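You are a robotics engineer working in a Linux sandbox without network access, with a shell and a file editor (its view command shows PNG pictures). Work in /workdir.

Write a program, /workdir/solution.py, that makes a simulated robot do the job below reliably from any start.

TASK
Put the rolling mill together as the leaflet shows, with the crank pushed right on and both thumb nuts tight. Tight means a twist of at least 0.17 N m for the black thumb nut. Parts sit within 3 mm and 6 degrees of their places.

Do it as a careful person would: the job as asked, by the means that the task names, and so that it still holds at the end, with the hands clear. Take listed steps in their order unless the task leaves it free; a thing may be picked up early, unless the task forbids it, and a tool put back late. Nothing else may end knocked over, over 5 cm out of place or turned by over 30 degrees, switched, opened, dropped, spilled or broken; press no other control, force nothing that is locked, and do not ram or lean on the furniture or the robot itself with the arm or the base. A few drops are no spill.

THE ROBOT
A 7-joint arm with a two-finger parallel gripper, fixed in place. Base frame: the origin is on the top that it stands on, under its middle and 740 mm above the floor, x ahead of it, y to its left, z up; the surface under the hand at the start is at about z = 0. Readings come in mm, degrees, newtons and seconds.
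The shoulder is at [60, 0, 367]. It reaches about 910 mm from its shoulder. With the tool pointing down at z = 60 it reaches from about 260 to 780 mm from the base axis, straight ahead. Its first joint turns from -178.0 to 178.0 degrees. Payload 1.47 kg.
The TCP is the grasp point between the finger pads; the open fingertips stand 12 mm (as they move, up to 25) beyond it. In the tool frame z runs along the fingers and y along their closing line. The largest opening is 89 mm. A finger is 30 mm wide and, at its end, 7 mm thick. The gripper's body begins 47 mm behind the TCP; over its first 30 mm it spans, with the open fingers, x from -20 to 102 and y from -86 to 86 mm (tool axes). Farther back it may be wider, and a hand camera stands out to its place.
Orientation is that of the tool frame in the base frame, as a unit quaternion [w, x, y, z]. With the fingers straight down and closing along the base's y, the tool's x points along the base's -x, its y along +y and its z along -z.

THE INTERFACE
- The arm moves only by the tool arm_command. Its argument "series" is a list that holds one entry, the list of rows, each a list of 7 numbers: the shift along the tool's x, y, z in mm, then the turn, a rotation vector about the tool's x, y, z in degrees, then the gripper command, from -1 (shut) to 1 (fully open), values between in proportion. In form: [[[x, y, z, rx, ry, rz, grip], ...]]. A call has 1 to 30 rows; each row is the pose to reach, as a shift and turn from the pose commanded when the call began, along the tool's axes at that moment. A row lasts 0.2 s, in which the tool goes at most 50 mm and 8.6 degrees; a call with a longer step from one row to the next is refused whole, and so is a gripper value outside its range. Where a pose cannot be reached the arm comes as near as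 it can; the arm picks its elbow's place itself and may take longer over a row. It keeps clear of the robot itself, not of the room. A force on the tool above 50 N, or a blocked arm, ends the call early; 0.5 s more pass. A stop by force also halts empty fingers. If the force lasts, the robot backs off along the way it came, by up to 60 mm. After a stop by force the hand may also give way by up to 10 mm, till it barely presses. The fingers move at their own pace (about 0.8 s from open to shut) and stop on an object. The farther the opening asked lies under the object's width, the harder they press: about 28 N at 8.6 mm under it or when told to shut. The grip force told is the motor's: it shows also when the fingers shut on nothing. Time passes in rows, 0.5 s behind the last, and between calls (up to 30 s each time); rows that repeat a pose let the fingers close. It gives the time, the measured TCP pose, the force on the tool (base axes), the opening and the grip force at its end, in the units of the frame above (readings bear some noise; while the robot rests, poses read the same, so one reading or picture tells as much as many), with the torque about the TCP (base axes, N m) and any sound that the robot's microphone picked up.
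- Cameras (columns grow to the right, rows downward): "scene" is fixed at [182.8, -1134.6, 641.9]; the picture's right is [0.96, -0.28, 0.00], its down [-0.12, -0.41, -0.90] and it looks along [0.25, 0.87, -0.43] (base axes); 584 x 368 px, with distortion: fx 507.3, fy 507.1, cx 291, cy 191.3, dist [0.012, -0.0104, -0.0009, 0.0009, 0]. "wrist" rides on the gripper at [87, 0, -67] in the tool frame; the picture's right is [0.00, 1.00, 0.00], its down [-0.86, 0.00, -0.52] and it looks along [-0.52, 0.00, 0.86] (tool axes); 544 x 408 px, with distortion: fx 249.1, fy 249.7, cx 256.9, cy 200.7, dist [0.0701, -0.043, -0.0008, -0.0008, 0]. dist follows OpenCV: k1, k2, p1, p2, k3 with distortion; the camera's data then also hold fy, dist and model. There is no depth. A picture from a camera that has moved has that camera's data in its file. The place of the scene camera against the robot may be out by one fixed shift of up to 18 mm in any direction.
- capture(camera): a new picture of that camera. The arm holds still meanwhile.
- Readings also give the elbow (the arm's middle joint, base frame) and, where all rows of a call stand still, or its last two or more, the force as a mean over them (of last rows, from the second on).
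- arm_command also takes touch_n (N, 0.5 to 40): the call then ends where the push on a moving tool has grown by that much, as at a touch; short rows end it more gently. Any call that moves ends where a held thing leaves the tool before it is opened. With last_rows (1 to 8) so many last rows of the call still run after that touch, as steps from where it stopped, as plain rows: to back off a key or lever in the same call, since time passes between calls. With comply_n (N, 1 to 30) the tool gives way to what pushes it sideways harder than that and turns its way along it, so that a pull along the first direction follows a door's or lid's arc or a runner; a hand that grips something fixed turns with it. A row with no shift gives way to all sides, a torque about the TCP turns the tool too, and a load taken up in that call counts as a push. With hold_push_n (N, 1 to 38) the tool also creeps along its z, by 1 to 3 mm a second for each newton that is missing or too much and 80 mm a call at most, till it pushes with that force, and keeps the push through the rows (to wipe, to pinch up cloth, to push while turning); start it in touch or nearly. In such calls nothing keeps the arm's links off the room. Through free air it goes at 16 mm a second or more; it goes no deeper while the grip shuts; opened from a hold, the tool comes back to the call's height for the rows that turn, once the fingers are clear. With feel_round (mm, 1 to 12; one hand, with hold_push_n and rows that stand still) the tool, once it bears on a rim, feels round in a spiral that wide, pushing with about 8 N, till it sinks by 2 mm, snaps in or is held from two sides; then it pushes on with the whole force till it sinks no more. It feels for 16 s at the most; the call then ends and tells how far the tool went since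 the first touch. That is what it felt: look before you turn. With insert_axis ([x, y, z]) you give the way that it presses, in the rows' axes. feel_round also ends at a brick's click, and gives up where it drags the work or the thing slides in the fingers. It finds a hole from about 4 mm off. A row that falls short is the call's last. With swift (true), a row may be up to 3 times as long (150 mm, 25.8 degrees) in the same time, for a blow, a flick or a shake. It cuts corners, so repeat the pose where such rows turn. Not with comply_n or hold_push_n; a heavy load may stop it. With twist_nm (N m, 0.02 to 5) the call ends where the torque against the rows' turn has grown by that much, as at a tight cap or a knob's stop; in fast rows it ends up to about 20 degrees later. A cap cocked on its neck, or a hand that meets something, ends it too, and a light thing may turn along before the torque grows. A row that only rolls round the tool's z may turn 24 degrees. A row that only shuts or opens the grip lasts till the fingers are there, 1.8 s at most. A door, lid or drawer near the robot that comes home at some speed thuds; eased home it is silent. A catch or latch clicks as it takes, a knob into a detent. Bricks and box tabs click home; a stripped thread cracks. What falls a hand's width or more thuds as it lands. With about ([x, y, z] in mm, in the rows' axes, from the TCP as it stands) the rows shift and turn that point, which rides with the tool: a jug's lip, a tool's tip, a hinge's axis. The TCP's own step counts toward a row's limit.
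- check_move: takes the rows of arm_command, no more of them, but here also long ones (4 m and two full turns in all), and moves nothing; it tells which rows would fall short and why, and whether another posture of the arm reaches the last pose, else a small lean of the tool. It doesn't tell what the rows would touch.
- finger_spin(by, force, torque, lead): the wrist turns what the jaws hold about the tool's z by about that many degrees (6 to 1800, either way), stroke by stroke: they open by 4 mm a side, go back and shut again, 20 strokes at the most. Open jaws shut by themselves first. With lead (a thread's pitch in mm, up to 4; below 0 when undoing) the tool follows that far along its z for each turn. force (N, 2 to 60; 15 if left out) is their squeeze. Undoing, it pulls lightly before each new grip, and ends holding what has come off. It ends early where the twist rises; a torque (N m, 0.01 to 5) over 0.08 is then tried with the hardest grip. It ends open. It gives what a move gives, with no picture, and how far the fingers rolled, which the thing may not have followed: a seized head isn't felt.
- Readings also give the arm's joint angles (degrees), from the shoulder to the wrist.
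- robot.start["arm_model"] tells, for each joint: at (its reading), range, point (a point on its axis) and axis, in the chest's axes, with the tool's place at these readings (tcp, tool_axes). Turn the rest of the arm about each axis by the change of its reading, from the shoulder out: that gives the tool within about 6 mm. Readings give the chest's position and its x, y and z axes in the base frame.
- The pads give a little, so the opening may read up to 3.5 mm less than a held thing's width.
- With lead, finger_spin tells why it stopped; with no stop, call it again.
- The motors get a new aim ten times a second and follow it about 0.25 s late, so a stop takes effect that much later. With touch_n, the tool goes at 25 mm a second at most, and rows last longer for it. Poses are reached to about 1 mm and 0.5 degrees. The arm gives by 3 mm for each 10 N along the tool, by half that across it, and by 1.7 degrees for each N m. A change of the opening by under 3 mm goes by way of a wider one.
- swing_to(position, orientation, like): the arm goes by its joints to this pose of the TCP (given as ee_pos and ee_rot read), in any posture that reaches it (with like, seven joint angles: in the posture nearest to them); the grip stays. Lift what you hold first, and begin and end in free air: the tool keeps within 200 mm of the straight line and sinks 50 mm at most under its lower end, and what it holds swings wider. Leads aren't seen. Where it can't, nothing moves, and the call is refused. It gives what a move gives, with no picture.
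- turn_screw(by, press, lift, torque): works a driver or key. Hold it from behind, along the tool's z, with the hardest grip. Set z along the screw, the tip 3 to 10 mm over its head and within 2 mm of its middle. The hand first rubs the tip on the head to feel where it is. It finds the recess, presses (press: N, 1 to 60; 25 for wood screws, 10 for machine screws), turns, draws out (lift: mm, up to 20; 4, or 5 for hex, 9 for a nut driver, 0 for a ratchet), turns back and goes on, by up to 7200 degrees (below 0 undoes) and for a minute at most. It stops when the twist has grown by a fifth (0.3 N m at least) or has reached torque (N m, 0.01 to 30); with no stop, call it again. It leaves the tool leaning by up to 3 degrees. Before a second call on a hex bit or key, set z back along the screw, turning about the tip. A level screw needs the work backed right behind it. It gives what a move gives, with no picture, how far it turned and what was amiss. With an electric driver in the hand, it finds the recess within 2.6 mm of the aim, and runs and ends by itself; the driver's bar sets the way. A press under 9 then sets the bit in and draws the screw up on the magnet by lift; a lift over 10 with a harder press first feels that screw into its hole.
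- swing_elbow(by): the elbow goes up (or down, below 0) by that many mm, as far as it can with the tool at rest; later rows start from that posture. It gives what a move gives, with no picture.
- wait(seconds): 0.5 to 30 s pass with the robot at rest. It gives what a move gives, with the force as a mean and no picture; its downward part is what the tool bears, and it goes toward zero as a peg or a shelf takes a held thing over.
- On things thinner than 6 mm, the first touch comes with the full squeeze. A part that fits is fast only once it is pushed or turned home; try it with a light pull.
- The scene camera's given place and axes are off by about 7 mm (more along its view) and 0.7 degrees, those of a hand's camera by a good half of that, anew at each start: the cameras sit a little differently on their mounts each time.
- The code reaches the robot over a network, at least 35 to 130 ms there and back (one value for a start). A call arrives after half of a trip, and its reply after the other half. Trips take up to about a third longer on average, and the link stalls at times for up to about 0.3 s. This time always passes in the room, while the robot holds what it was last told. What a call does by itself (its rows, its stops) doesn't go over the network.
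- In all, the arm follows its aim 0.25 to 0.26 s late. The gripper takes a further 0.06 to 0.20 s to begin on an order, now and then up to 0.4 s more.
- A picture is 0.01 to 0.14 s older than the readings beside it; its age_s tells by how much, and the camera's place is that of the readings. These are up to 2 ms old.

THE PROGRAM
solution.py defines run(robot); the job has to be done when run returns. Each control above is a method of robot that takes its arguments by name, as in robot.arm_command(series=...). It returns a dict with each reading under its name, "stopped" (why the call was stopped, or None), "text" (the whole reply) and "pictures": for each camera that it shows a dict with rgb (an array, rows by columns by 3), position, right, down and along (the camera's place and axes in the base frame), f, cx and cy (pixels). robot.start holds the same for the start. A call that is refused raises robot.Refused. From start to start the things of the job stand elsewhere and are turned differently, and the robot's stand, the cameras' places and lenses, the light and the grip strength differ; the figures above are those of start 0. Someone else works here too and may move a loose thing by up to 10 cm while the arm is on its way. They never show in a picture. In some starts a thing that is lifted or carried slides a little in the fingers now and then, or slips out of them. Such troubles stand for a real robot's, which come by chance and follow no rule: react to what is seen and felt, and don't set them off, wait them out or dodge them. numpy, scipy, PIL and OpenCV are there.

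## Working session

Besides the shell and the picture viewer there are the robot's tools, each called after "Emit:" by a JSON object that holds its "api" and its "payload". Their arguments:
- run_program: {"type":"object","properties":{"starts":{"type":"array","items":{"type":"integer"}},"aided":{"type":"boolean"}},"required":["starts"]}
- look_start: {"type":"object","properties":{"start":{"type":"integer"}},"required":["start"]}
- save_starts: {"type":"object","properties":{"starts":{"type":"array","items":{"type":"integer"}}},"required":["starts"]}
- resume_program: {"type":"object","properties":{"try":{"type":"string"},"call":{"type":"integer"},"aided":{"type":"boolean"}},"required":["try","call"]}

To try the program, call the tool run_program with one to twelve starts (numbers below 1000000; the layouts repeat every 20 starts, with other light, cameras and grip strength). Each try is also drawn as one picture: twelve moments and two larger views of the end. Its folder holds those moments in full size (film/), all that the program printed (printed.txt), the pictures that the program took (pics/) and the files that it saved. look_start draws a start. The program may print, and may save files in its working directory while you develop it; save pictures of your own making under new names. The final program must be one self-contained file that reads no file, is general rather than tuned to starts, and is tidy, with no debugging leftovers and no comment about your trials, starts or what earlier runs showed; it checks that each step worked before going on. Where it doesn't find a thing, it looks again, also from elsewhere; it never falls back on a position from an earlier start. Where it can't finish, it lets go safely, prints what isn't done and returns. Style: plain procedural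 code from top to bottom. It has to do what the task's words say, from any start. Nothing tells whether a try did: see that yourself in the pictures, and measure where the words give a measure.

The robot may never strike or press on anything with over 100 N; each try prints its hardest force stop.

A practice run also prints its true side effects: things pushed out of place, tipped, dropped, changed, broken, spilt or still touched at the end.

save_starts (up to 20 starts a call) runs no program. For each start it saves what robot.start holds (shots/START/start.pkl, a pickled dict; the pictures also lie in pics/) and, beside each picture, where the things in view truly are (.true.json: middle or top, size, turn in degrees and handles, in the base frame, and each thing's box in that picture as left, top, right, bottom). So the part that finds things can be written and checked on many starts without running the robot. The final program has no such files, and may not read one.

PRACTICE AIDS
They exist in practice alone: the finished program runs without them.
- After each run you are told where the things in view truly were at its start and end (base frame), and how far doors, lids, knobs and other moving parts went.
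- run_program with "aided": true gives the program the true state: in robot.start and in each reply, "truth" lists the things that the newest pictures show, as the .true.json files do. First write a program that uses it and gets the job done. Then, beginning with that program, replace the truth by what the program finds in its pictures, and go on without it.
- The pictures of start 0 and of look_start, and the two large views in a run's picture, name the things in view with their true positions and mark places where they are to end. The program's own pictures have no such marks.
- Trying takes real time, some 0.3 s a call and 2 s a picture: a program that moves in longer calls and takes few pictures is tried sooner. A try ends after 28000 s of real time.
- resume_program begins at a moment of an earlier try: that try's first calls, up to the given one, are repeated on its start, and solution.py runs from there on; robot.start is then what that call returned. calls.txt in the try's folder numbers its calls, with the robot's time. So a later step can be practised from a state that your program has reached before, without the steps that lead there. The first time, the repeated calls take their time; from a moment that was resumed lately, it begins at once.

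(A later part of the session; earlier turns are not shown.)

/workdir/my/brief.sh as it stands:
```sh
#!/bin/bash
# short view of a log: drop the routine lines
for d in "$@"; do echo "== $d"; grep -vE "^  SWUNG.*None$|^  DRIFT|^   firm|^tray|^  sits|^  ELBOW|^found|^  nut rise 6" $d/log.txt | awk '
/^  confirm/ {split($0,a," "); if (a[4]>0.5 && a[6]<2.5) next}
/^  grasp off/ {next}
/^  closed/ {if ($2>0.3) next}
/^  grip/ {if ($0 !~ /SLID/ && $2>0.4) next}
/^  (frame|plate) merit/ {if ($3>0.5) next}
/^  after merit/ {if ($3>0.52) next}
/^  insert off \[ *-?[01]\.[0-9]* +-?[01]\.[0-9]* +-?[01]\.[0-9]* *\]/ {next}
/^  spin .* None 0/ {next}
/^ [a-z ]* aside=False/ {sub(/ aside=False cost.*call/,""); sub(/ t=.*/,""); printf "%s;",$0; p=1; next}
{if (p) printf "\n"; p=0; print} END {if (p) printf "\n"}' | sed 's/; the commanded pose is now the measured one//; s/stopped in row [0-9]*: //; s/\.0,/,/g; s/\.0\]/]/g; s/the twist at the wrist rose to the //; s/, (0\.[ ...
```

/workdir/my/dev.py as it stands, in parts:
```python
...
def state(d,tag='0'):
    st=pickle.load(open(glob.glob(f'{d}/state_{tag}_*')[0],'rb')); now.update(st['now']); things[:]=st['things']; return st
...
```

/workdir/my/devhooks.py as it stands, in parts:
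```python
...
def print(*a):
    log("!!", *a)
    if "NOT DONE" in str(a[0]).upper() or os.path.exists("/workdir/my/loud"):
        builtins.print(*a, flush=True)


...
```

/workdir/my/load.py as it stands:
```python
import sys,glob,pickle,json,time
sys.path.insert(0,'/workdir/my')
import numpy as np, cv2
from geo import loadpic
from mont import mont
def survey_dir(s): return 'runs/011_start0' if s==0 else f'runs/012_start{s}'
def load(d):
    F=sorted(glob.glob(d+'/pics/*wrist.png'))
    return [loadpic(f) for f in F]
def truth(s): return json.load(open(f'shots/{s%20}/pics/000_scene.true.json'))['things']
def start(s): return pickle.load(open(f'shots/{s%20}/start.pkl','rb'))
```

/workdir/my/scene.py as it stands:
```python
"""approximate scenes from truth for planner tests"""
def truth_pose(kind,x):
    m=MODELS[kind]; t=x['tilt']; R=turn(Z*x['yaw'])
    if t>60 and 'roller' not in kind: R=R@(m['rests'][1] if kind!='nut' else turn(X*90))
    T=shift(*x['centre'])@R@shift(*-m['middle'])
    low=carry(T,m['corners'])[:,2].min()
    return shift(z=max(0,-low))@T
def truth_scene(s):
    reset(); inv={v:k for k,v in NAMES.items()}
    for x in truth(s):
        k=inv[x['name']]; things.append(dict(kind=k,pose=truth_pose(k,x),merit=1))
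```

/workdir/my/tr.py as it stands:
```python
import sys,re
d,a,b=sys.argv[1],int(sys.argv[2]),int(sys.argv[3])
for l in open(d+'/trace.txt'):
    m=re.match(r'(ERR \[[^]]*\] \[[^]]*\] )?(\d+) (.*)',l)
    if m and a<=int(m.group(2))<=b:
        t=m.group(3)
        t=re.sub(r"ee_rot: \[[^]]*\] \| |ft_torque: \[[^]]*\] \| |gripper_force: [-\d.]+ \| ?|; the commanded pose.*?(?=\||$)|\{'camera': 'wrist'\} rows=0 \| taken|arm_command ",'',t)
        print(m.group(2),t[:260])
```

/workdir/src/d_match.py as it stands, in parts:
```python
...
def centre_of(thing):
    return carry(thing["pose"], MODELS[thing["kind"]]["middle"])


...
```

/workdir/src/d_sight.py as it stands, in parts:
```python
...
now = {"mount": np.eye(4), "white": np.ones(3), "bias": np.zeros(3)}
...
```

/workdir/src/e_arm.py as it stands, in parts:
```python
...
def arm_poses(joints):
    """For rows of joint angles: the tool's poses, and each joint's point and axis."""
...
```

```bash
cd /workdir && my/brief.sh runs/026_start41 | cut -c1-220 | uniq | head -28; for s in 42 44 46 47; do my/brief.sh runs/026_start$s | cut -c1-200 | uniq; done
```

```text
== runs/026_start41
frame [425.1 125.6] -42.0 merit 0.77 easel 0.72 mount [ 1.9 -4.4 -2.9] [-0.13  0.04 -0.19] white [1.04 1.   0.92]
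 bearing 34; bearing 51; long roller 69;
  insert off [ 0.7 -0.1 26.8] True force [0.2 0.3 1. ] gap 29.3
  feel: it sank and bears again, or is held from two sides [-2.  -1.2 -0.3] [0.2 0.6 6.1] 0
 bearing 89;
  look 3 bearing [ 335. -275.   19.] [('', 0.75, [334, -276, 20], 26), ('', 0.3, [354, -159, 25], 92)]
 bearing 113; grooved roller 129; pressure block 147; pressure block 164; guard 181;
  tap 0.0 0.0 6.5
  tap -0.4 0.2 -0.1
  look 3 guard [378. 168.  66.] [('', 0.85, [379, 169, 67], 0), ('', 0.38, [374, 176, 111], 179), ('', 0.35, [360, 147, 104], 90)]
 plate 206; nut 224;
  spin 536.1 [ 0.9 -0.2  6.9] 209.0 4 torque asked for 0
  nut rise 0.3 merit 0.78 tight True
 nut 253;
!! nut: the grasp missed
  look 3 nut [781. 263.  16.] [('', 0.51, [859, 310, 14], 35)]
SHORT [6.7 0.3] [  -4.   68.   29.   69.   76.   18. -122.] [   4.   65.   14.   69.   90.   25. -125.]
!! nut: the arm falls short
  look 3 nut [859. 310.  14.] [('', 0.92, [858, 308, 14], 2), ('', 0.21, [913, 252, 39], 110)]
!! nut: no way to grasp it
  look 3 nut [858. 308.  14.] [('', 0.82, [858, 308, 15], 2)]
!! nut: no way to grasp it
  look 3 nut [858. 308.  15.] [('', 0.73, [858, 308, 14], 2), ('', 0.21, [910, 250, 42], 110)]
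!! nut: no way to grasp it
  look 3 nut [858. 308.  14.] [('', 0.65, [858, 308, 14], 2), ('', 0.22, [910, 250, 42], 110)]
!! nut: no way to grasp it
  look 3 nut [858. 308.  14.] [('', 0.65, [858, 308, 14], 2)]
== runs/026_start42
frame [535.2  65.7] 48.2 merit 0.74 easel 0.64 mount [-2.5 -1.9  6.9] [ 0.07  0.11 -0.01] white [0.98 1.   1.  ]
 bearing 35; bearing 53;
  SWUNG [ -9.  16.   1. 110.  -0.  54. -16.] [ 11.  13.  -0. 114.  -0.  53.  53.] [  6.  13.   2. 114.  -1.  53.  40.] the held thing left the tool
!! bearing: it slipped in the fingers or out of them
  look 6 bearing [571.  67.  25.] [('', 0.72, [586, -55, 15], 1)]
  look 3 bearing [586. -55.  15.] [('', 0.72, [586, -55, 16], 1)]
 bearing 79;
  insert off [ 0.5  0.1 71.7] True force [-0.8  1.   0.2] gap 23.9
  feel: None [ 0.2  2.  -1.3] [-0.9  0.4  6. ] 0
 long roller 97; bearing 114; bearing 132; grooved roller 149;
  confirm flat=True merit 0.46 moved 0.9 [0.9 0.2] tilt 6
!! grooved roller: it doesn't lie as it seemed to
  look 3 grooved roller [ 360. -123.   28.] [('', 0.55, [361, -123, 29], 174)]
 grooved roller 159;
  grip 0.44 drop 1 [0.32 0.44 0.24 0.27 0.33 0.26 0.18 0.23 0.23 0.2  0.16] SLID
 pressure block 176;
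!! pressure block: it slipped in the fingers or out of them
  look 6 pressure block [675. -14.  25.] [('', 0.72, [678, 7, 5], 1), ('', 0.31, [508, 36, 116], 6)]
  look 3 pressure block [678.   7.   5.] [('', 0.77, [678, 7, 5], 3), ('', 0.26, [678, 16, 25], 96)]
 pressure block 202;
  after merit 0.50 True
 pressure block 219; guard 236;
  tap 0.0 0.0 6.8
  tap -0.4 0.2 6.8
  tap 0.1 -0.4 6.8
  tap 0.5 0.4 7.3
  tap -1.0 -0.1 6.9
  tap 0.9 -0.4 6.8
  tap -0.3 0.7 -0.1
 plate 267; nut 284;
  spin 634.7 [-0.4 -0.1  5.3] 184.0 4 torque asked for 0
  nut rise 0.2 merit 0.81 tight True
 nut 312;
  spin 818.3 [0.2 0.2 6.2] 21.0 2 torque asked for 0
  nut rise 0.3 merit 0.82 tight True
 gear 341;
  look 3 gear [790. 211.  21.] [('', 0.76, [790, 211, 21], 0)]
 gear 365; handle 381;
 crank aside=True cost 4.4 lean 37 call 398 t=915
  put down short 1.1 True force [ 0.1 -0.9  0.4] tilt 0
  look 3 crank [ 429. -239.   38.] [('', 0.65, [429, -241, 37], 0)]
 crank 420;
  grip 0.27 drop 0  
  TURNED 0.41 41
!! crank: it has turned in the fingers
  grip 0.24 drop 0  
  put down short 0.1 True force [ 0.4 -0.4  0. ] tilt 41
  look 3 crank [ 427. -240.   41.] [('', 0.71, [425, -229, 37], 0), ('', 0.54, [406, -212, 39], 5)]
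 crank 445;
== runs/026_start44
frame [600.8   5.9] -27.1 merit 0.81 easel 0.70 mount [ -0.2  -2.  -10.9] [-0.21  0.28 -0.03] white [1.13 1.   0.93]
 bearing 36;
  insert off [-0.2 -0.1  3.2] True force [ 1.5 -0.1 -0.9] gap 23.7
  feel: it sank and bears again, or is held from two sides [-1.  -0.9 -0.2] [0.1 0.1 7.4] 0
 bearing 56; long roller 74; bearing 92;
  leads bearing [(0.77, [235, -251, 24], 1), (0.42, [37, -356, 23], 92)]
  look 3 bearing [ 235. -251.   24.] [('', 0.81, [235, -250, 24], 0)]
 bearing 132; grooved roller 148; pressure block 166;
  look 3 pressure block [ 413. -202.   14.] [('', 0.85, [413, -202, 14], 0)]
 pressure block 191; guard 207;
  tap 0.0 0.0 -0.3
 plate 225; nut 242;
  nut rise 7.0 merit 0.78 tight False
  spin 567.2 [-0.5  0.1  5.5] 12.0 2 torque asked for 0
  nut rise 1.2 merit 0.81 tight True
 nut 270;
  nut rise 7.3 merit 0.89 tight False
  spin 739.4 [-1.   0.2  4.6] 1045.0 8 torque asked for 0
  nut rise 0.8 merit 0.89 tight True
 gear 298; gear 315;
  look 3 handle [484. 163.  12.] [('', 0.7, [483, 164, 12], 102)]
 handle 337; crank 355;
== runs/026_start46
frame [458.3 133.8] 49.6 merit 0.80 easel 0.72 mount [1.6 1.  0.9] [ 0.18  0.2  -0.56] white [1.02 1.   0.99]
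 bearing 36; bearing 54;
  grip 0.74 drop 4 [0.5  0.52 0.59 0.72 0.74 0.58 0.58 0.51 0.53 0.55 0.52] SLID
 long roller 72; bearing 90; bearing 108; grooved roller 124;
 pressure block aside=True cost 5.8 lean 4 call 142 t=243
  put down short 0.1 True force [ 0.  -0.1  0.9] tilt 0
 pressure block 157; pressure block 174; guard 190;
  tap 0.0 0.0 7.0
  tap -0.4 0.2 -0.0
 plate 211; nut 229;
  spin 562.9 [0.  0.2 5.7] 209.0 4 torque asked for 0
  nut rise 0.6 merit 0.81 tight True
 nut 259;
  insert off [ 0.5 -0.1  5. ] True force [0.4 1.1 1. ] gap 24.8
  feel: it sank and bears again, or is held from two sides [-1.2  0.7 -0.7] [-0.9  2.   7.8] 0
  spin 760.9 [ 0.  -0.   7.2] 248.0 4 torque asked for 0
  nut rise 0.8 merit 0.81 tight True
 gear 290;
  grip 0.72 drop 2 [0.42 0.51 0.72 0.71 0.55 0.41 0.38 0.34 0.31 0.28 0.24] SLID
 gear 307; handle 323;
 crank aside=True cost 5.0 lean 21 call 340 t=844
  put down short 0.1 True force [ 1.7 -0.3 -0.4] tilt 0
  look 3 crank [ 354. -170.   37.] [('', 0.71, [354, -170, 37], 0), ('', 0.54, [331, -164, 37], 20)]
 crank 362;
  insert off [-2.1 -0.6  0.7] True force [ 1.3 -0.1  0.4] gap 22.0
== runs/026_start47
frame [557.9  -6.8] 120.7 merit 0.78 easel 0.74 mount [-3.1  2.9 -0.7] [-0.43  0.48  0.27] white [1.04 1.   0.92]
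 bearing 34; bearing 51; long roller 69; bearing 86;
!! bearing: it slipped in the fingers or out of them
  look 6 bearing [ 356. -453.   25.] [('', 0.73, [356, -448, 16], 0)]
  look 3 bearing [ 356. -448.   16.] [('', 0.77, [356, -448, 16], 0)]
 bearing 111; bearing 127; grooved roller 144; pressure block 161; pressure block 178; guard 195;
  tap 0.0 0.0 6.8
  tap -0.4 0.2 7.0
  tap 0.1 -0.4 -0.3
 plate 215; nut 232;
  nut rise 7.2 merit 0.87 tight False
  spin 558.2 [0.4 0.5 7.5] 247.0 4 torque asked for 0
  nut rise 1.4 merit 0.91 tight True
 nut 261;
  spin 747.1 [-0.5  0.5  4.1] 222.0 4 torque asked for 0
  nut rise 0.8 merit 0.81 tight True
 gear 289; gear 306; handle 322; crank 338;
```

```bash
cd /workdir && cat src/g_plan.py src/d_find.py
```

```text
# ------------------------------------------------------------------ grasps

# Where a part can be pinched: middle, closing line, width, and how much less it is liked.
HOLDS = {
    "bearing": [((0, 0, 22), X, 24, 0), ((0, 0, 12), X, 24, 1), ((0, 0, 16), Y, 34, 2)] + [((6 * a, 0, 21), Y, 34, 2.5) for a in BOTH],
    "pressure block": [((0, 0, 7), X, 24, 0), ((0, 0, 7), Y, 34, 2), ((0, 0, 6), Z, 12, 3)],
    "long roller": [((-4, 0, 0), Y, 30, 0)],
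    "grooved roller": [((-7, 0, 0), Y, 30, 0)],
    "guard": [((-1, 0, 87), Y, 44, 0), ((-1, 0, 98), Y, 44, 0.7), ((0, 0, 90), X, 19, 2), ((0, 0, 14), Y, 44, 3)],
    "plate": [((0, 0, 6), Y, 36, 0), ((40, 35, 6), X, 22, 3), ((40, -35, 6), X, 22, 3)],
    "nut": [((0, 0, 10.5), Y, 25, 0), ((0, 0, 8), Y, 25, 1.5), ((0, 0, 7.5), Z, 15, 3)],
    "gear": [((0, 0, 6.5), Y, 48, 0)],
    "handle": [((0, 0, 30), Y, 15, 0), ((0, 0, 46), X, 56, 2)] + [((0, 0, 6.5), carry(turn(Z * a), X), 33, 2) for a in range(0, 180, 30)],
    "crank": [((0, 0, 0), X, 25, 2), ((22, 0, -39.7), Z, 14, 3)] + [((3, 0, 0), carry(turn(X * a), Y), 22, 0) for a in range(-36, 37, 18)],
}
# Where that middle lies on the pads: how far from their end, how far aside, and how much less it is liked.
PAD_SPOTS = [(11, 0, 0), (7, 0, 0.4), (4, 0, 1)] + [(deep, aside * a, cost) for a in BOTH for deep, aside, cost in
                                                     ((6, 6, 0.9), (3, 7, 1.7), (4.5, 10, 1.9), (3, 12, 3.4))]
ROUND = {"long roller": X, "grooved roller": X, "nut": Z, "gear": Z}


def make_choice(kind, tools, widths, costs, rough=False):
    """A choice of grasps: the tool's poses in a part's own axes, the widths held and the costs; only those where the hand fits round it."""
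    tools, widths, costs = np.array(tools), np.array(widths), np.array(costs, float)
    fits = np.isfinite(costs)
    for width in set(widths):
        fits[widths == width] &= distances(hand_model(width + 3), tools[widths == width], MODELS[kind], np.eye(4), 3) > 0.5
    return dict(tools=tools[fits], widths=widths[fits], costs=costs[fits], rough=rough)


@functools.cache
def grasps(kind):
    tools, widths, costs = [], [], []
    for (middle, closing, width, cost), side, (deep, aside, more) in itertools.product(HOLDS[kind], BOTH, PAD_SPOTS):
        square = shift(*middle)
        ahead = X if closing[2] else -Z
        square[:3, :3] = np.transpose([np.cross(closing * side, ahead), closing * side, ahead])
        for angle in np.arange(0, 360, 10):
            tools.append(square @ turn(Y * angle) @ shift(aside, 0, deep - fingertip(width)))
            widths.append(width)
            costs.append(cost + more)
    return make_choice(kind, tools, widths, costs)


def one_grasp(tool, width):
    return dict(tools=tool[None], widths=np.array([width]), costs=np.zeros(1), rough=False)


def rough_grasps(part):
    """Grasps that pinch a part from any side as it lies, for when none of its faces can be met squarely."""
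    skin, middles = carry(part["pose"], MODELS[part["kind"]]["skin"]), {hold[0] for hold in HOLDS[part["kind"]]}
    tools, widths, costs = [], [], []
    for middle, yaw, lean in itertools.product(middles, range(0, 360, 15), range(-60, 61, 15)):
        square = shift(*carry(part["pose"], middle)) @ turn(Z * yaw) @ turn(Y * (180 + lean))
        for deep, aside, cost in PAD_SPOTS:
            points = carry(inverse(square), skin) - (aside, 0, deep)
            points = points[(np.abs(points[:, 0]) < 15) & (np.abs(points[:, 2] + 19) < 19)]
            low, high = (points[:, 1].min(), points[:, 1].max()) if len(points) else (0, 0)
            if 8 < high - low < 70:
                skew = angle_between(points[points[:, 1] > high - 1.5].mean(0) - points[points[:, 1] < low + 1.5].mean(0), Y)
                tools.append(inverse(part["pose"]) @ square @ shift(aside, (low + high) / 2, deep - fingertip(high - low)))
                widths.append(round(high - low))
                costs.append(cost + (skew / 12) ** 2 if skew < 40 else np.inf)
    return make_choice(part["kind"], tools, widths, costs, rough=True)


def like_poses(kind, pose):
    """The poses in which a part looks and works the same."""
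    step = 10 if "roller" in kind else MODELS[kind]["period"] or 10
    return [pose @ turn(ROUND.get(kind, Z) * angle) for angle in range(0, 360, step)]


def holds_at(kind, poses, way, others, choice=None, fall=0):
    """The table of a choice of grasps (rows) on a part at any of the poses (columns), with a first guess at their costs.
    The way lists the shifts that take the part clear of its place. Fall is how far above it the part may be let go."""
    choice = choice or grasps(kind)
    given = len(choice["tools"]) == 1
    tools = np.array(poses)[None] @ choice["tools"][:, None]
    along, places = tools[..., :3, 2], tools[..., :3, 3]
    lean = np.degrees(np.arccos(np.clip(-along[..., 2], -1, 1)))
    wrist = places - 247 * along - now["shoulder"]
    axial = np.sum(wrist * along, -1)
    stretch = np.hypot(axial, np.linalg.norm(wrist - axial[..., None] * along, axis=-1) - 76)
    facing = np.arctan2(tools[..., 1, 0] + tools[..., 0, 1], tools[..., 0, 0] - tools[..., 1, 1])
    twist = np.abs((np.degrees(np.arctan2(wrist[..., 1], wrist[..., 0]) - facing) + 180) % 360 - 180)
    x, y, z, height = np.moveaxis(tools[..., 2, :], -1, 0)
    widths = choice["widths"][:, None]
    clear = height - [min(8, carry(pose, MODELS[kind]["corners"])[:, 2].min()) for pose in poses]
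    clear += np.min([fingertip(widths) * z - 15 * abs(x) - (widths / 2 + 7) * abs(y), 103 * x - 56 * z - 3, -56 * x - 68 * z - 3], 0)
    rise = np.clip(2.5 - clear, 0, fall)
    tools[..., 2, 3] += rise
    costs = (lean / 30) ** 2 + (twist / 160) ** 4 + (np.maximum(stretch - 600, 0) / 35) ** 2 + (np.maximum(280 - stretch, 0) / 50) ** 2
    costs += rise / 3 + shunned(tools)
    costs[(lean > 66) | (twist > 167) | (stretch > 644) | (clear + rise < 1.2)] = np.inf
    return dict(kind=kind, poses=poses, way=way, others=others, choice=choice, tools=tools, guesses=costs,
                costs=costs.copy(), sifted=np.isinf(costs) | given, slack=1.5 * given, tried={})


def cramped(least):
    return np.where(least < 1.2, np.inf, np.maximum(0, 6 - least) ** 2 / 8)


def sift_holds(table, elsewhere):
    """Add to the guessed costs of the most promising entries how cramped the shut hand is."""
    rows, columns = np.nonzero(~table["sifted"])
    best = np.argpartition(table["costs"][rows, columns] + elsewhere[rows], min(150, len(rows) - 1))[:151]
    widths = table["choice"]["widths"][rows[best]]
    for width in set(widths):
        entries = rows[best[widths == width]], columns[best[widths == width]]
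        table["costs"][entries] += cramped(room(table["tools"][entries], None, width, table["others"], most=6))
        table["sifted"][entries] = True


def try_hold(table, row, column):
    """Check one entry of such a table for reach and room all the way in and out, and put its true cost in."""
    kind, tool = table["kind"], table["tools"][row, column]
    grip, width = inverse(table["choice"]["tools"][row]), table["choice"]["widths"][row]
    part = dict(kind=kind, pose=tool @ grip)
    drawn = [shift(*step) @ tool for step in [(0, 0, 0), *table["way"]]]
    backs = [tool @ shift(z=-back) for back in (0, 10, 25, 50, STAND_OFF)]
    joints, reached = postures(drawn + backs)
    openings = np.minimum(width + np.array([18, 11, 6]), FULL_OPENING)
    rooms = np.zeros(len(openings))
    if reached.all():
        rooms += [room(backs, joints[len(drawn):], opening, table["others"] + [part], most=10).min() for opening in openings]
    best = np.argmax(rooms + 0.05 * openings)
    least = min(rooms[best], room(drawn, joints[:len(drawn)], width, table["others"], most=10).min())
    table["costs"][row, column] = table["guesses"][row, column] + cramped(least + table["slack"])
    if np.isinf(table["costs"][row, column]):
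        table["costs"] += 0.4 * (np.einsum("rcij,ij->rc", table["tools"][..., :3, :3], tool[:3, :3]) > 2.98)
    table["tried"][row, column] = dict(pose=part["pose"], grip=grip, width=width, rough=table["choice"]["rough"],
                                       column=column, opening=openings[best], way=table["way"],
                                       clear_posture=joints[len(drawn) - 1], back_posture=joints[-1])


def choose_grasp(*tables):
    """The best grasp that works in all the tables: its entry in each of them, or None."""
    for _ in range(400):
        least = [tables[0]["choice"]["costs"]] + [table["costs"].min(1) for table in tables]
        totals = sum(least)
        if not np.isfinite(totals).any():
            break
        row = int(totals.argmin())
        entries = [(table, row, int(table["costs"][row].argmin())) for table in tables]
        unsifted = [k for k, (table, row, column) in enumerate(entries) if not table["sifted"][row, column]]
        untried = [entry for entry in entries if entry[1:] not in entry[0]["tried"]]
        if unsifted:
            k = unsifted[-1]
            sift_holds(tables[k], sum(least[:k + 1] + least[k + 2:]))
        elif untried:
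            try_hold(*untried[-1])
        else:
            return [dict(table["tried"][row, column], cost=totals[row]) for table, row, column in entries]


# ----------------------------------------------------------------- finding

WANTED = {"plate": 1, "guard": 1, "gear": 2, "handle": 1, "long roller": 1, "grooved roller": 1, "crank": 1,
          "bearing": 4, "pressure block": 2, "nut": 2}
BERTHS = {"roller tray": [(kind, shift(0, y, 28) @ turn(Z * yaw)) for kind in ("long roller", "grooved roller") for y in (34, 99) for yaw in (0, 180)],
          "gear tray": [("gear", shift(x, -40, 16)) for x in (-85, 0)]}
doubts = []


def known(kind):
    return next(thing for thing in things if thing["kind"] == kind)


def lacking(kind):
    return sum(thing["kind"] == kind for thing in things) < WANTED[kind]


def merit_of(thing):
    return thing["merit"]


def inside(thing, points):
    return depth_in(MODELS[thing["kind"]]["solids"], carry(inverse(thing["pose"]), points))


def fixed_things():
    return [thing for thing in things if thing["kind"] not in WANTED or thing.get("seated")]


def floors_for(kind, place):
    """The heights at which a part may rest near a place: on the table, a tray or the mill."""
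    heights, margin = {0, 8, 12} if "roller" in kind else {0, 8}, 40 if kind == "plate" else 15
    for thing in fixed_things():
        here = carry(inverse(thing["pose"]), place)[:2]
        heights |= {round(thing["pose"][2, 3] + solid["high"][2]) for solid in MODELS[thing["kind"]]["solids"]
                    if np.all((here > solid["low"][:2] - margin) & (here < solid["high"][:2] + margin))}
    return np.array(sorted(heights))


def find_frame(pictures):
    grid, votes = vote(pictures, (400, 100), 640, 70, 8)
    blue = ndimage.uniform_filter(votes[..., PAINTS.index("blue")] ** 2, 11)
    place = grid[np.unravel_index(blue.argmax(), blue.shape)]
    views = best_views(pictures, place, 5)
    if blue.max() > 0.3 and views:
        pose = search("frame", place, views, [np.eye(4)], np.zeros(1), 28, 4)[0][1]
        return refine("frame", pose, views, ON_TABLE, (5, 3, 2, 1.5))


def plain_oblongs(pictures, length, width, count):
    """Poses of the best plain-coloured oblongs of that size on the table, clear of what is known."""
    grid, votes = vote(pictures, (400, 100), 640, 12, 8)
    plain = votes[..., 0] * (np.maximum(np.abs(grid[..., 0]) - 170, np.abs(grid[..., 1] - 45) - 205) > 0)
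    for thing in things:
        plain *= inside(thing, grid) < -10
    offsets = np.stack(np.meshgrid(*[np.arange(-280, 281, 8)] * 2, indexing="ij"), -1)
    yaws, merits = np.arange(0, 180, 3), []
    for yaw in yaws:
        out = (np.abs(offsets @ turn(Z * yaw)[:2, :2]) - (length / 2, width / 2)).max(-1)
        core, border = out < 0, (out >= 0) & (out < 30)
        merits.append(cv2.filter2D(plain, -1, core / core.sum() - 0.5 * border / border.sum(), borderType=cv2.BORDER_CONSTANT))
    merits = np.array(merits)
    for _ in range(count):
        k, i, j = np.unravel_index(merits.argmax(), merits.shape)
        yield shift(*grid[i, j, :2]) @ turn(Z * yaws[k])
        merits[:, np.linalg.norm(grid - grid[i, j], axis=2) < 0.8 * width] = -1


def find_easel(pictures):
    def best(starts):
        poses = [refine("leaflet", start, pictures, ON_TABLE, (10, 7, 4, 2, 1.5)) for start in starts]
        return max((dict(kind="easel", pose=pose, merit=agreement("leaflet", pose, pictures)) for pose in poses), key=merit_of)

    easel = best(place @ turn(Z * yaw) @ shift(y=-95) for place in plain_oblongs(pictures, 420, 190, 2) for yaw in (0, 180))
    return best(easel["pose"] @ shift(x, y) for x in range(-120, 121, 20) for y in (-12, 0, 12))


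def find_trays(pictures, places):
    """Which tray lies at which of two places, and how it is turned."""
    fits = {}
    for (k, place), kind in itertools.product(enumerate(places), BERTHS):
        views = best_views(pictures, place[:3, 3], 5, things)
        poses = [refine(kind, place @ turn(Z * yaw), views, ON_TABLE, (8, 5, 3, 1.5)) for yaw in (0, 90, 180, 270)]
        trials = [dict(kind=kind, pose=pose, merit=agreement(kind, pose, views, things)) for pose in poses]
        log("tray", k, kind, np.round([t["merit"] for t in trials], 2))  #dev
        fits[k, kind] = max(trials, key=merit_of)
    return max(([fits[k, "roller tray"], fits[1 - k, "gear tray"]] for k in (0, 1)), key=lambda pair: sum(map(merit_of, pair)))


def paint_spots(pictures, middle, reach, screens):
    """For each paint, the places where the pictures agree on a patch of it, the clearest first."""
    layers = [vote(pictures, middle, reach, height, 4, screens) for height in (12, 28, 50, 100, 142)]
    spots = {}
    for k, paint in enumerate(PAINTS[1:], 1):
        width = {"blue": 7, "yellow": 2.5}.get(paint, 1.3)
        strength = np.array([ndimage.gaussian_filter(votes[..., k] ** 2, width) for _, votes in layers])
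        strength -= 1.5 * ndimage.grey_opening(strength.max(0), int(4 * width + 10))
        best = strength.max(0)
        peaks = np.argwhere((best == ndimage.maximum_filter(best, int(4 * width + 3))) & (best > 0.05))
        spots[paint] = [(best[i, j], layers[strength[:, i, j].argmax()][0][i, j])
                        for i, j in sorted(peaks.tolist(), key=lambda peak: -best[tuple(peak)])]
    return spots


def paint_share(kind, pose, pictures, screens):
    model = MODELS[kind]
    points, values = carry(pose, model["core"]), [[0]]
    for picture in pictures:
        pixels = project(picture, points)
        seen = in_view(picture, pixels) & ~screened(points, eye_of(picture), screens)
        values.append(sample(paints(picture), pixels, cv2.INTER_NEAREST)[seen, PAINTS.index(model["paint"])] / 255)
    return np.concatenate(values).mean()


def sunk(thing):
    """How deep a thing would stick in the table or a tray."""
    corners = carry(thing["pose"], MODELS[thing["kind"]]["corners"])
    floors = [8 * (inside(tray, corners * (1, 1, 0) + 4 * Z) > 2) for tray in things if "tray" in tray["kind"]]
    return max((floor - corners[:, 2]).max() for floor in [0, *floors])


def alike(a, b):
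    """Whether two guesses are much the same."""
    return a["kind"] == b["kind"] and np.linalg.norm(centre_of(a) - centre_of(b)) < 15 and abs(a["pose"][2, 2] - b["pose"][2, 2]) < 0.5


def mistrust(thing):
    return min(0.24, 0.08 * sum(alike(thing, doubted) for doubted in doubts)) + 0.03 * max(0, sunk(thing) - 3)


def judge(kind, pose, pictures, screens):
    """A thing refined from a first guess, with how well the pictures bear it out."""
    pose = refine(kind, pose, pictures, screens=screens)
    edges, paint = agreement(kind, pose, pictures, screens), paint_share(kind, pose, pictures, screens)
    if kind == "long roller":
        edges *= min(1, 0.5 + 2 * agreement("long shaft", pose, pictures, screens))
    thing = dict(kind=kind, pose=pose, merit=edges * min(1, 0.4 + 1.5 * paint), views=pictures, sure=False)
    thing.update(edges=edges, paint=paint)  #dev
    thing["merit"] -= mistrust(thing)
    return thing


FLIPS = [turn(180 * axis) for axis in (X, Y, Z)]
NUDGES = [turn(6 * a * axis) @ shift(*3 * a * np.roll(axis, 1)) for axis in (X, Y, Z) for a in BOTH]


def settle(guess, rivals, screens):
    """Of a guess, its rivals, its look-alikes and the poses near them, the one that explains most of the pictures."""
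    kind, views, pose = guess["kind"], guess["views"], guess["pose"]
    middle = shift(*MODELS[kind]["middle"])

    def changed(change):
        return refine(kind, pose @ middle @ change @ inverse(middle), views, spreads=(4, 2.5, 1.5, 1), screens=screens)

    def worth(pose):
        return proof(kind, pose, views, screens, 0.35 + mistrust(dict(kind=kind, pose=pose)))

    pose = max([pose, *rivals, *map(changed, NUDGES)], key=worth)
    if kind not in ("pressure block", "gear"):
        pose = max([pose, *map(changed, FLIPS)], key=worth)
    pose = max([pose, *map(changed, NUDGES)], key=worth)
    if kind == "guard" and pose[2, 0] < -0.9:
        pose = max([pose, changed(FLIPS[0])], key=lambda pose: worth(pose) + 0.3 * yellow_within(kind, pose, views))
    return judge(kind, pose, views, screens)


def overlap(thing, others):
    points = carry(thing["pose"], MODELS[thing["kind"]]["skin"])
    near = [o for o in others if np.linalg.norm(centre_of(o) - centre_of(thing)) < MODELS[o["kind"]]["radius"] + MODELS[thing["kind"]]["radius"]]
    deep = 6.5 if thing["kind"] == "crank" else 4.5
    return any(max(inside(o, points).max(), inside(thing, carry(o["pose"], MODELS[o["kind"]]["skin"])).max()) > deep
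               or np.linalg.norm(centre_of(o) - centre_of(thing)) < 15 for o in near)


def leanings(kind):
    """The ways a part may lie, also with one side up on a tray's edge."""
    model, rests = MODELS[kind], []
    for rest in model["rests"]:
        upright = abs(rest[2, 2]) > 0.999
        sides = range(0, max(1, model["period"]) if upright else 360, 60 if upright else 90)
        rests += [rest] + [turn(carry(turn(Z * side), X * 18)) @ rest for side in sides if model["radius"] < 45]
    return rests


def find_parts(pictures, wanted, middle, reach, closely=0, hints=()):
    """Look round a place for parts of the wanted kinds, besides the known things; the likeliest come first.
    Closely is the number of patches to try in all ways of leaning, in place of a quick look at many."""
    screens = [t for t in fixed_things() if "tray" not in t["kind"]]
    spots, guesses = paint_spots(pictures, middle, reach, screens), []
    for kind in wanted:
        model = MODELS[kind]
        taken = screens + [t for t in things if t["kind"] in WANTED]
        free = [place for _, place in spots[model["paint"]]
                if place[0] > 0 and all(inside(t, place) < (0 if closely else -4) for t in taken)]
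        free = sorted(free[:2 * closely], key=lambda place: np.linalg.norm(place - middle))[:closely] or free[:{"dark": 16, "bronze": 9}.get(model["paint"], 4)]
        starts = [*hints] + [tray["pose"] @ berth for tray in things for k, berth in BERTHS.get(tray["kind"], ()) if k == kind]
        for place in free:
            views = best_views(pictures, place, 4, screens)
            rests, pitch = (leanings(kind), 2.25) if closely else (model["rests"], 3)
            found = views and search(kind, place, views, rests, floors_for(kind, place), 9 if model["radius"] < 30 else 18, pitch)
            guesses += [judge(kind, pose, pictures if closely else views, screens) for score, pose in found[:6 if closely else 2] if score > 0.1]
        for pose in starts:
            views = pictures if closely else best_views(pictures, centre_of(dict(kind=kind, pose=pose)), 4, screens)
            guesses.append(judge(kind, pose, views, screens))
    chosen = []
    for guess in sorted(guesses, key=merit_of, reverse=True):
        if guess["merit"] > 0.25 and not overlap(guess, things + chosen):
            rivals = [other["pose"] for other in guesses
                      if other["kind"] == guess["kind"] and other["merit"] > guess["merit"] - 0.2 and overlap(other, [guess])]
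            often = sum(other["kind"] == guess["kind"] for other in chosen) > WANTED[guess["kind"]]
            settled = guess if often else settle(guess, rivals, screens)
            chosen.append(guess if overlap(settled, things + chosen) else settled)
    return sorted(chosen, key=merit_of, reverse=True)


def leads_for(kind, pictures):
    """Where a missing part may lie: its likeliest fits, and the clearest patches of its paint that nothing explains."""
    solid, middle = [t for t in things if "tray" not in t["kind"]], centre_of(known("frame"))
    leads = find_parts(pictures, [kind], middle, 560)[:2]
    for strength, place in paint_spots(pictures, middle, 560, solid)[MODELS[kind]["paint"]]:
        tried = [t for t in doubts if t["kind"] == kind and t["merit"] < 0.45]
        fresh = all(np.linalg.norm(centre_of(t) - place) > 50 for t in leads + tried) and all(inside(t, place) < -12 for t in solid)
        if strength > 0.3 and place[0] > 0 and place[2] < 60 and fresh:
            leads.append(dict(kind=kind, pose=shift(*place - MODELS[kind]["middle"]), merit=min(0.44, 0.6 * strength), sure=False))
    return sorted(leads, key=merit_of, reverse=True)[:4]
```

```bash
cd /workdir && python3 my/tr.py runs/026_start41 253 272 | cut -c1-260; grep -n -A8 "call 253" runs/026_start41/log.txt | cut -c1-200; cat my/dev.py | head -60; cat my/notes.py
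```

```text
253 capture 
254 swing_to {'position': [699.4947080585699, 232.24893817352776, 189.9764785362478], 'orientation': [np.float64(-0.02034420664421858), np.float64(0.9857562548016253), np.float64(0.1385577460601649), np.float64(0.09312609936112173)], 'like': [19.96956198227109
255 {} rows=3 | clock: 544.7 | ee_pos: [756.7, 252.5, 115.8] | ft_force: [0.1, 0.2, -0.6] | finger_gap: 42.6 | joint angles: [19.6, 56.8, 0.4, 73.1, -0.4, 30.3, 3.9] | elbow: [320.1, 92.7, 483.4] | joints allow a turn about the tool's z of: [200.0, -200.0] | c
256 capture 
257 {} rows=3 | clock: 546.1 | ee_pos: [771.1, 259.1, 63.7] | ft_force: [0.3, 0.0, -0.7] | finger_gap: 42.6 | joint angles: [20.4, 67.2, -0.4, 63.0, -1.3, 30.1, 3.9] | elbow: [331.9, 100.6, 431.2] | joints allow a turn about the tool's z of: [190.0, -200.0] | 
258 {'touch_n': 6} rows=15 | clock: 549.6 | ee_pos: [780.6, 262.5, 40.6] | ft_force: [-0.5, -0.5, -0.2] | finger_gap: 42.6 | joint angles: [20.4, 73.2, -0.5, 55.7, -1.3, 31.0, 4.0] | elbow: [337.2, 104.9, 404.3] | joints allow a turn about the tool's z of: [19
259 {} rows=1 | clock: 550.8 | ee_pos: [780.6, 262.5, 40.5] | ft_force: [0.4, 1.6, 1.0] | mean force: [0.17, 0.02, -0.18] | finger_gap: 0.0 | joint angles: [20.4, 73.2, -0.4, 55.7, -1.3, 31.0, 4.0] | elbow: [337.2, 104.9, 404.3] | joints allow a turn about the
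260 {} rows=1 | clock: 552.1 | ee_pos: [780.6, 262.5, 40.4] | ft_force: [-0.1, 1.2, 0.2] | mean force: [0.01, 0.15, -0.12] | finger_gap: 42.3 | joint angles: [20.4, 73.2, -0.4, 55.7, -1.3, 31.0, 4.0] | elbow: [337.2, 104.9, 404.3] | joints allow a turn about t
261 {} rows=4 | clock: 554.2 | ee_pos: [756.1, 254.2, 113.3] | ft_force: [0.0, 0.9, -0.4] | finger_gap: 42.3 | joint angles: [19.7, 57.2, 0.5, 73.1, -0.5, 29.9, 4.0] | elbow: [318.1, 93.6, 481.5] | joints allow a turn about the tool's z of: [200.0, -200.0] | c
262 {} rows=1 | clock: 555.7 | ee_pos: [756.9, 253.5, 112.6] | ft_force: [1.1, -0.2, 0.7] | mean force: [-0.05, -0.1, -0.22] | finger_gap: 88.9 | joint angles: [19.7, 57.2, 0.4, 73.0, -0.5, 29.9, 4.3] | elbow: [319.4, 95.1, 480.0] | joints allow a turn about t
263 swing_to {'position': [768.1690062065569, 246.61936940775522, 87.76169164261236], 'orientation': [np.float64(0.12534652160967788), np.float64(-0.4186162665148685), np.float64(0.8975695383555296), np.float64(0.05846019796193714)], 'like': [16.60105533171228
264 capture 
265 swing_to {'position': [763.4600215169221, 255.76519041911098, 85.3587048350001], 'orientation': [np.float64(-0.019036141724180774), np.float64(0.9785975242485291), np.float64(0.1723842630199341), np.float64(0.11076180165553645)], 'like': [20.30968143777623
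266 swing_to {'position': [761.1951967740449, 265.80604074839704, 87.72215398722231], 'orientation': [np.float64(0.13778337097096469), np.float64(0.0862524479384916), np.float64(0.9866261551363938), np.float64(-0.012045244259534094)], 'like': [23.4193628755524
267 capture 
268 {} rows=3 | clock: 569.0 | ee_pos: [686.0, 236.5, 192.6] | ft_force: [-0.5, 0.1, 0.5] | finger_gap: 88.9 | joint angles: [16.7, 47.6, 6.4, 69.7, -5.5, 62.6, -146.4] | elbow: [298.4, 77.8, 524.7] | joints allow a turn about the tool's z of: [350.0, -40.0] |
269 swing_to {'position': [787.5703446923026, 235.5111066495043, 189.94249210758673], 'orientation': [np.float64(-0.17419313799979597), np.float64(0.8252863721478391), np.float64(0.395200412259604), np.float64(0.36383483721419757)], 'like': [7.014158844272872,
270 {} rows=2 | clock: 572.0 | ee_pos: [805.8, 240.1, 109.0] | ft_force: [0.2, 1.5, 1.8] | finger_gap: 88.9 | joint angles: [-3.6, 68.2, 29.0, 68.9, 75.6, 17.7, -122.0] | elbow: [349.8, 5.6, 433.0] | joints allow a turn about the tool's z of: [300.0, -140.0] |
271 swing_to {'position': [802.28288486229, 237.77316600629197, 103.82362609036872], 'orientation': [np.float64(-0.21300829570205992), np.float64(0.7846024438918376), np.float64(0.3757254730092719), np.float64(0.4448110159753451)], 'like': [4.341916533631176, 
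272 capture 
143: nut aside=False cost 3.4 lean 20 call 253 t=541
144-  confirm flat=True merit 0.81 moved 0.9 [0.9 1.8] tilt 0
145-  grasp off [-0.  -0.4  1. ] gap 0.0 of 25 force [ 0.17  0.02 -0.18]
146-!! nut: the grasp missed
147-  look 3 nut [781. 263.  16.] [('', 0.51, [859.0, 310.0, 14.0], 35)]
148-SHORT [6.7 0.3] [  -4.   68.   29.   69.   76.   18. -122.] [   4.   65.   14.   69.   90.   25. -125.]
149-!! nut: the arm falls short
150-  look 3 nut [859. 310.  14.] [('', 0.92, [858.0, 308.0, 14.0], 2), ('', 0.21, [913.0, 252.0, 39.0], 110)]
151-!! nut: no way to grasp it
exec(open('my/load.py').read())
for f in('a_head','b_solid','c_parts','d_sight','d_match'): exec(open(f'src/{f}.py').read())
now['shoulder']=np.array([60,0,367.])
def overlay(kind,T,p,sc=3,pad=12,gam=.7,screens=()):
    pts,uv,_,_=outline(MODELS[kind],T,p,400,screens)
    if len(uv)==0: return np.zeros((9,9,3),np.uint8)
    a=np.maximum(uv.min(0)-pad,0).astype(int); b=(uv.max(0)+pad).astype(int)
    im=p['rgb'][a[1]:b[1],a[0]:b[0],::-1]
    if sc>20: sc=sc/max(im.shape)
    im=cv2.resize(((im/255.)**gam*255).astype(np.uint8),None,fx=sc,fy=sc,interpolation=cv2.INTER_CUBIC)
    for q in (uv-a+.5)*sc-.5: cv2.circle(im,(int(round(q[0])),int(round(q[1]))),1,(0,255,0),-1)
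    return im
def calibrated(s):
    now['mount']=np.eye(4)
    P=[make_picture(p,88.8) for p in load(survey_dir(s))]; now['white']=white_of(P)
    tr=[x for x in truth(s) if 'frame' in x['name']][0]
    T=shift(*tr['centre'][:2])@turn(Z*tr['yaw'])@shift(14.6)
    refine('frame',T,best_views(P,np.array(tr['centre']),8),np.array([.1,.1,0,0,0,1.]),(4,3,2.5,1.5,1),calibrate=True)
    return P
def ortho(P,T,xr,yr,z,sc,n=3,grid=20):
    loc=np.stack(np.meshgrid(np.arange(xr[0],xr[1],1/sc),np.arange(yr[1],yr[0],-1/sc),[z*1.]),-1)[:,:,0]; W=carry(T,loc)
    acc=0;cnt=0
    for p in P:
        uv=project(p,W); w=in_view(p,uv)*(300/np.linalg.norm(W-eye_of(p),axis=2))**n
        acc=acc+sample(p['rgb'],uv,cv2.INTER_CUBIC)*w[...,None];cnt=cnt+w
    im=(acc/(cnt[...,None]+1e-12))[...,::-1].astype(np.uint8); g=im.copy()
    for u in range(int(np.ceil(xr[0]/grid))*grid,xr[1],grid):
        x=int((u-xr[0])*sc); cv2.line(g,(x,0),(x,9999),(0,255,0),1); [cv2.putText(i,str(u),(x+1,10),0,.33,(255,255,255),1) for i in(im,g)]
    for v in range(int(np.ceil(yr[0]/grid))*grid,yr[1],grid):
        y=int((yr[1]-v)*sc); cv2.line(g,(0,y),(9999,y),(0,255,0),1); [cv2.putText(i,str(v),(1,y-1),0,.33,(255,255,255),1) for i in(im,g)]
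    return cv2.addWeighted(im,.75,g,.25,0)
exec(open('src/d_find.py').read())
def log(*a): print('   ',*a)
NAMES={'frame':'rolling mill frame','plate':'mill top plate','guard':'yellow gear guard','gear':'brass adjusting gear','handle':'red adjusting handle','long roller':'long shaft roller','grooved roller':'grooved roller','crank':'rolling mill crank','bearing':'bronze bearing block','pressure block':'steel pressure block','nut':'black thumb nut'}
def report(found,tr,allofthem=False):
    used=set(); line=[]
    for t in found:
        c=centre_of(t); d,i=min((np.linalg.norm(c-x['centre']),i) for i,x in enumerate(tr)); x=tr[i]
        tilt=angle_between(t['pose'][:3,2],Z)
        ok=d<8 and x['name']==NAMES[t['kind']]
        if ok: used.add(i)
        if ok and not t.get('spare') and d<3 and not allofthem: line.append(f"{t['kind'][:4]} {t['merit']:.2f}/{d:.1f}"); continue
        if t['merit']>.3 or ok or not t.get('spare'): print(f"   {'ok ' if ok else 'BAD'} {'spare' if t.get('spare') else ''} {t['kind']} {c.round()} m={t['merit']:.2f} e={t['edges']:.2f} p={t['paint']:.2f} c={t.get('coarse',0):.2f} tilt {tilt:.0f} | {x['name']} d={d:.1f} tilt {x['tilt']}")
    print('   '+' '.join(line))
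    for i,x in enumerate(tr):
        if i not in used and 'frame' not in x['name']: print('   MISSED',x['name'],x['centre'],x['tilt'])
for f in open("my/pieces").read().split()[6:]: exec(open(f).read())
exec(open('my/mock.py').read())
STANDING=things[0]
def reset(): things[:]=[STANDING]
exec(open("my/scene.py").read())
def state(d,tag='0'):
    st=pickle.load(open(glob.glob(f'{d}/state_{tag}_*')[0],'rb')); now.update(st['now']); things[:]=st['things']; return st
def pics(d,n=99):
    return [make_picture(loadpic(f),88.8) for f in sorted(glob.glob(d+'/pics/*wrist.png'))[:n]]
"""usage: notes.py rundir regex cols  -> montage of noted pictures with overlays"""
exec(open('my/dev.py').read())
import re
def notes(d,pat='.'): 
    return [(f,pickle.load(open(f,'rb'))) for f in sorted(glob.glob(d+'/note_*.pkl')) if re.search(pat,f.split('/')[-1])]
def use(n):
    now['mount']=n['mount']; now['white']=n['white']; things[:]=n['things']; return n['picture']
def draw(im,p,kind,T,col,sc,off,screens=()):
    q=dict(p,free=np.ones_like(p['free']))
    _,uv,_,_=outline(MODELS[kind],T,q,500,screens)
    for u in (uv-off+.5)*sc-.5: cv2.circle(im,(int(round(u[0])),int(round(u[1]))),1,col,-1)
if __name__=='__main__':
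    ims=[]; ov=len(sys.argv)<5
    for f,n in notes(sys.argv[1],sys.argv[2]):
        p=use(n); off=np.array([117,60]); sc=400/280
        im=p['rgb'][60:340,117:397,::-1]; im=cv2.resize(((im/255.)**.75*255).astype(np.uint8),None,fx=sc,fy=sc,interpolation=cv2.INTER_CUBIC)
        if ov and n['held']: draw(im,p,n['held']['kind'],n['tool']@n['held']['grip'],(0,255,0),sc,off)
        im=np.ascontiguousarray(im[::-1,::-1]); cv2.putText(im,f.split('/')[-1][5:-4],(4,14),0,.5,(0,255,255),1); ims.append(im)
    mont(ims,'my/t.png',int(sys.argv[3]))
```

```bash
cd /workdir && export OMP_NUM_THREADS=1 OPENBLAS_NUM_THREADS=1 && cat > my/w9.py <<'EOF'
exec(open('my/dev.py').read())
st=state('runs/026_start41','stuck')
print(now['arm']['range'])
for j4 in range(0,80,5):
    T,P,A=arm_poses(np.array([[0,70,0,j4,0,0,0.]]))
    print(j4, np.linalg.norm(P[0,5]-now['shoulder']).round(), [ (j6,np.linalg.norm(arm_poses(np.array([[0,70,0,j4,0,j6,0.]]))[0][0,:3,3]-now['shoulder']).round()) for j6 in (-30,-15,0,15,30)])
for t in things: print(t['kind'],centre_of(t).round(),t.get('sure'),t.get('seated'))
EOF
python3 my/w9.py; grep -n "^27[01] " runs/026_start41/trace.txt | cut -c1-900; grep -n "^ERR.* 270 " runs/026_start41/trace.txt | cut -c1-900
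```

```text
[[-175.0, 175.0], [-116.0, 118.0], [-175.0, 175.0], [-3.0, 181.0], [-175.0, 175.0], [-95.0, 178.0], [-175.0, 175.0]]
0 636.0 [(-30, np.float64(839.0)), (-15, np.float64(869.0)), (0, np.float64(888.0)), (15, np.float64(894.0)), (30, np.float64(888.0))]
5 641.0 [(-30, np.float64(849.0)), (-15, np.float64(878.0)), (0, np.float64(895.0)), (15, np.float64(899.0)), (30, np.float64(891.0))]
10 645.0 [(-30, np.float64(858.0)), (-15, np.float64(885.0)), (0, np.float64(900.0)), (15, np.float64(902.0)), (30, np.float64(892.0))]
15 647.0 [(-30, np.float64(865.0)), (-15, np.float64(891.0)), (0, np.float64(904.0)), (15, np.float64(904.0)), (30, np.float64(892.0))]
20 649.0 [(-30, np.float64(871.0)), (-15, np.float64(895.0)), (0, np.float64(906.0)), (15, np.float64(904.0)), (30, np.float64(890.0))]
25 649.0 [(-30, np.float64(876.0)), (-15, np.float64(897.0)), (0, np.float64(907.0)), (15, np.float64(903.0)), (30, np.float64(887.0))]
30 648.0 [(-30, np.float64(879.0)), (-15, np.float64(899.0)), (0, np.float64(906.0)), (15, np.float64(900.0)), (30, np.float64(883.0))]
35 645.0 [(-30, np.float64(880.0)), (-15, np.float64(898.0)), (0, np.float64(903.0)), (15, np.float64(896.0)), (30, np.float64(876.0))]
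40 642.0 [(-30, np.float64(880.0)), (-15, np.float64(896.0)), (0, np.float64(900.0)), (15, np.float64(890.0)), (30, np.float64(869.0))]
45 637.0 [(-30, np.float64(879.0)), (-15, np.float64(893.0)), (0, np.float64(894.0)), (15, np.float64(883.0)), (30, np.float64(860.0))]
50 631.0 [(-30, np.float64(876.0)), (-15, np.float64(888.0)), (0, np.float64(887.0)), (15, np.float64(874.0)), (30, np.float64(849.0))]
55 624.0 [(-30, np.float64(871.0)), (-15, np.float64(881.0)), (0, np.float64(879.0)), (15, np.float64(864.0)), (30, np.float64(838.0))]
60 615.0 [(-30, np.float64(865.0)), (-15, np.float64(873.0)), (0, np.float64(869.0)), (15, np.float64(853.0)), (30, np.float64(824.0))]
65 606.0 [(-30, np.float64(858.0)), (-15, np.float64(864.0)), (0, np.float64(858.0)), (15, np.float64(840.0)), (30, np.float64(810.0))]
70 595.0 [(-30, np.float64(849.0)), (-15, np.float64(853.0)), (0, np.float64(845.0)), (15, np.float64(825.0)), (30, np.float64(794.0))]
75 583.0 [(-30, np.float64(839.0)), (-15, np.float64(841.0)), (0, np.float64(831.0)), (15, np.float64(810.0)), (30, np.float64(777.0))]
stand [  0.  45. 350.] None None
frame [414. 136.  74.] True True
easel [288. 320. 135.] None None
roller tray [318. -71.  15.] None None
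gear tray [699. 315.  40.] None None
gear [666. 227.  22.] True None
handle [782. 144.  27.] True None
crank [704. 476.  37.] True None
gear [727. 286.  21.] True None
bearing [395. 153.  66.] True True
bearing [455.  99.  66.] True True
long roller [431. 121.  66.] True True
bearing [395. 153.  97.] True True
bearing [455.  99.  97.] True True
grooved roller [420. 130.  97.] True True
pressure block [395. 153. 118.] True True
pressure block [455.  99. 118.] True True
guard [378. 168.  66.] True True
plate [425. 126. 138.] True True
nut [481. 129. 144.] True True
nut [858. 308.  14.] True None
271:271 swing_to {'position': [802.28288486229, 237.77316600629197, 103.82362609036872], 'orientation': [np.float64(-0.21300829570205992), np.float64(0.7846024438918376), np.float64(0.3757254730092719), np.float64(0.4448110159753451)], 'like': [4.341916533631176, 65.22993762324435, 14.399278582982745, 69.17115993766032, 89.53036045920871, 25.418176413625037, -124.62771491056259]} rows=0 | clock: 573.2 | ee_pos: [802.2, 237.8, 103.3] | ee_rot: [-0.212, 0.785, 0.376, 0.444] | ft_force: [-0.1, 0.3, -0.4] | ft_torque: [0.05, 0.01, 0.03] | finger_gap: 88.9 | gripper_force: 0.2 | joint angles: [3.7, 65.4, 15.5, 69.1, 88.5, 24.7, -124.5] | elbow: [347.7, 32.8, 442.2] | chest position: [-0.1, 0.1, 367.1] | chest axes: [[1.0, 0.0, 0.0], [0.0, 1.0, 0.0], [0.0, 0.0, 1.0]]
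270:ERR [3.22, 1.84, 5.51] [0.05, -0.38, -0.09] 270 arm_command {} rows=2 | clock: 572.0 | ee_pos: [805.8, 240.1, 109.0] | ee_rot: [-0.213, 0.783, 0.376, 0.447] | ft_force: [0.2, 1.5, 1.8] | ft_torque: [-0.15, 0.08, -0.02] | finger_gap: 88.9 | gripper_force: 0.0 | joint angles: [-3.6, 68.2, 29.0, 68.9, 75.6, 17.7, -122.0] | elbow: [349.8, 5.6, 433.0] | joints allow a turn about the tool's z of: [300.0, -140.0] | chest position: [-0.2, 0.1, 367.1] | chest axes: [[1.0, 0.0, 0.0001], [0.0, 1.0, 0.0], [-0.0001, 0.0, 1.0]]
```

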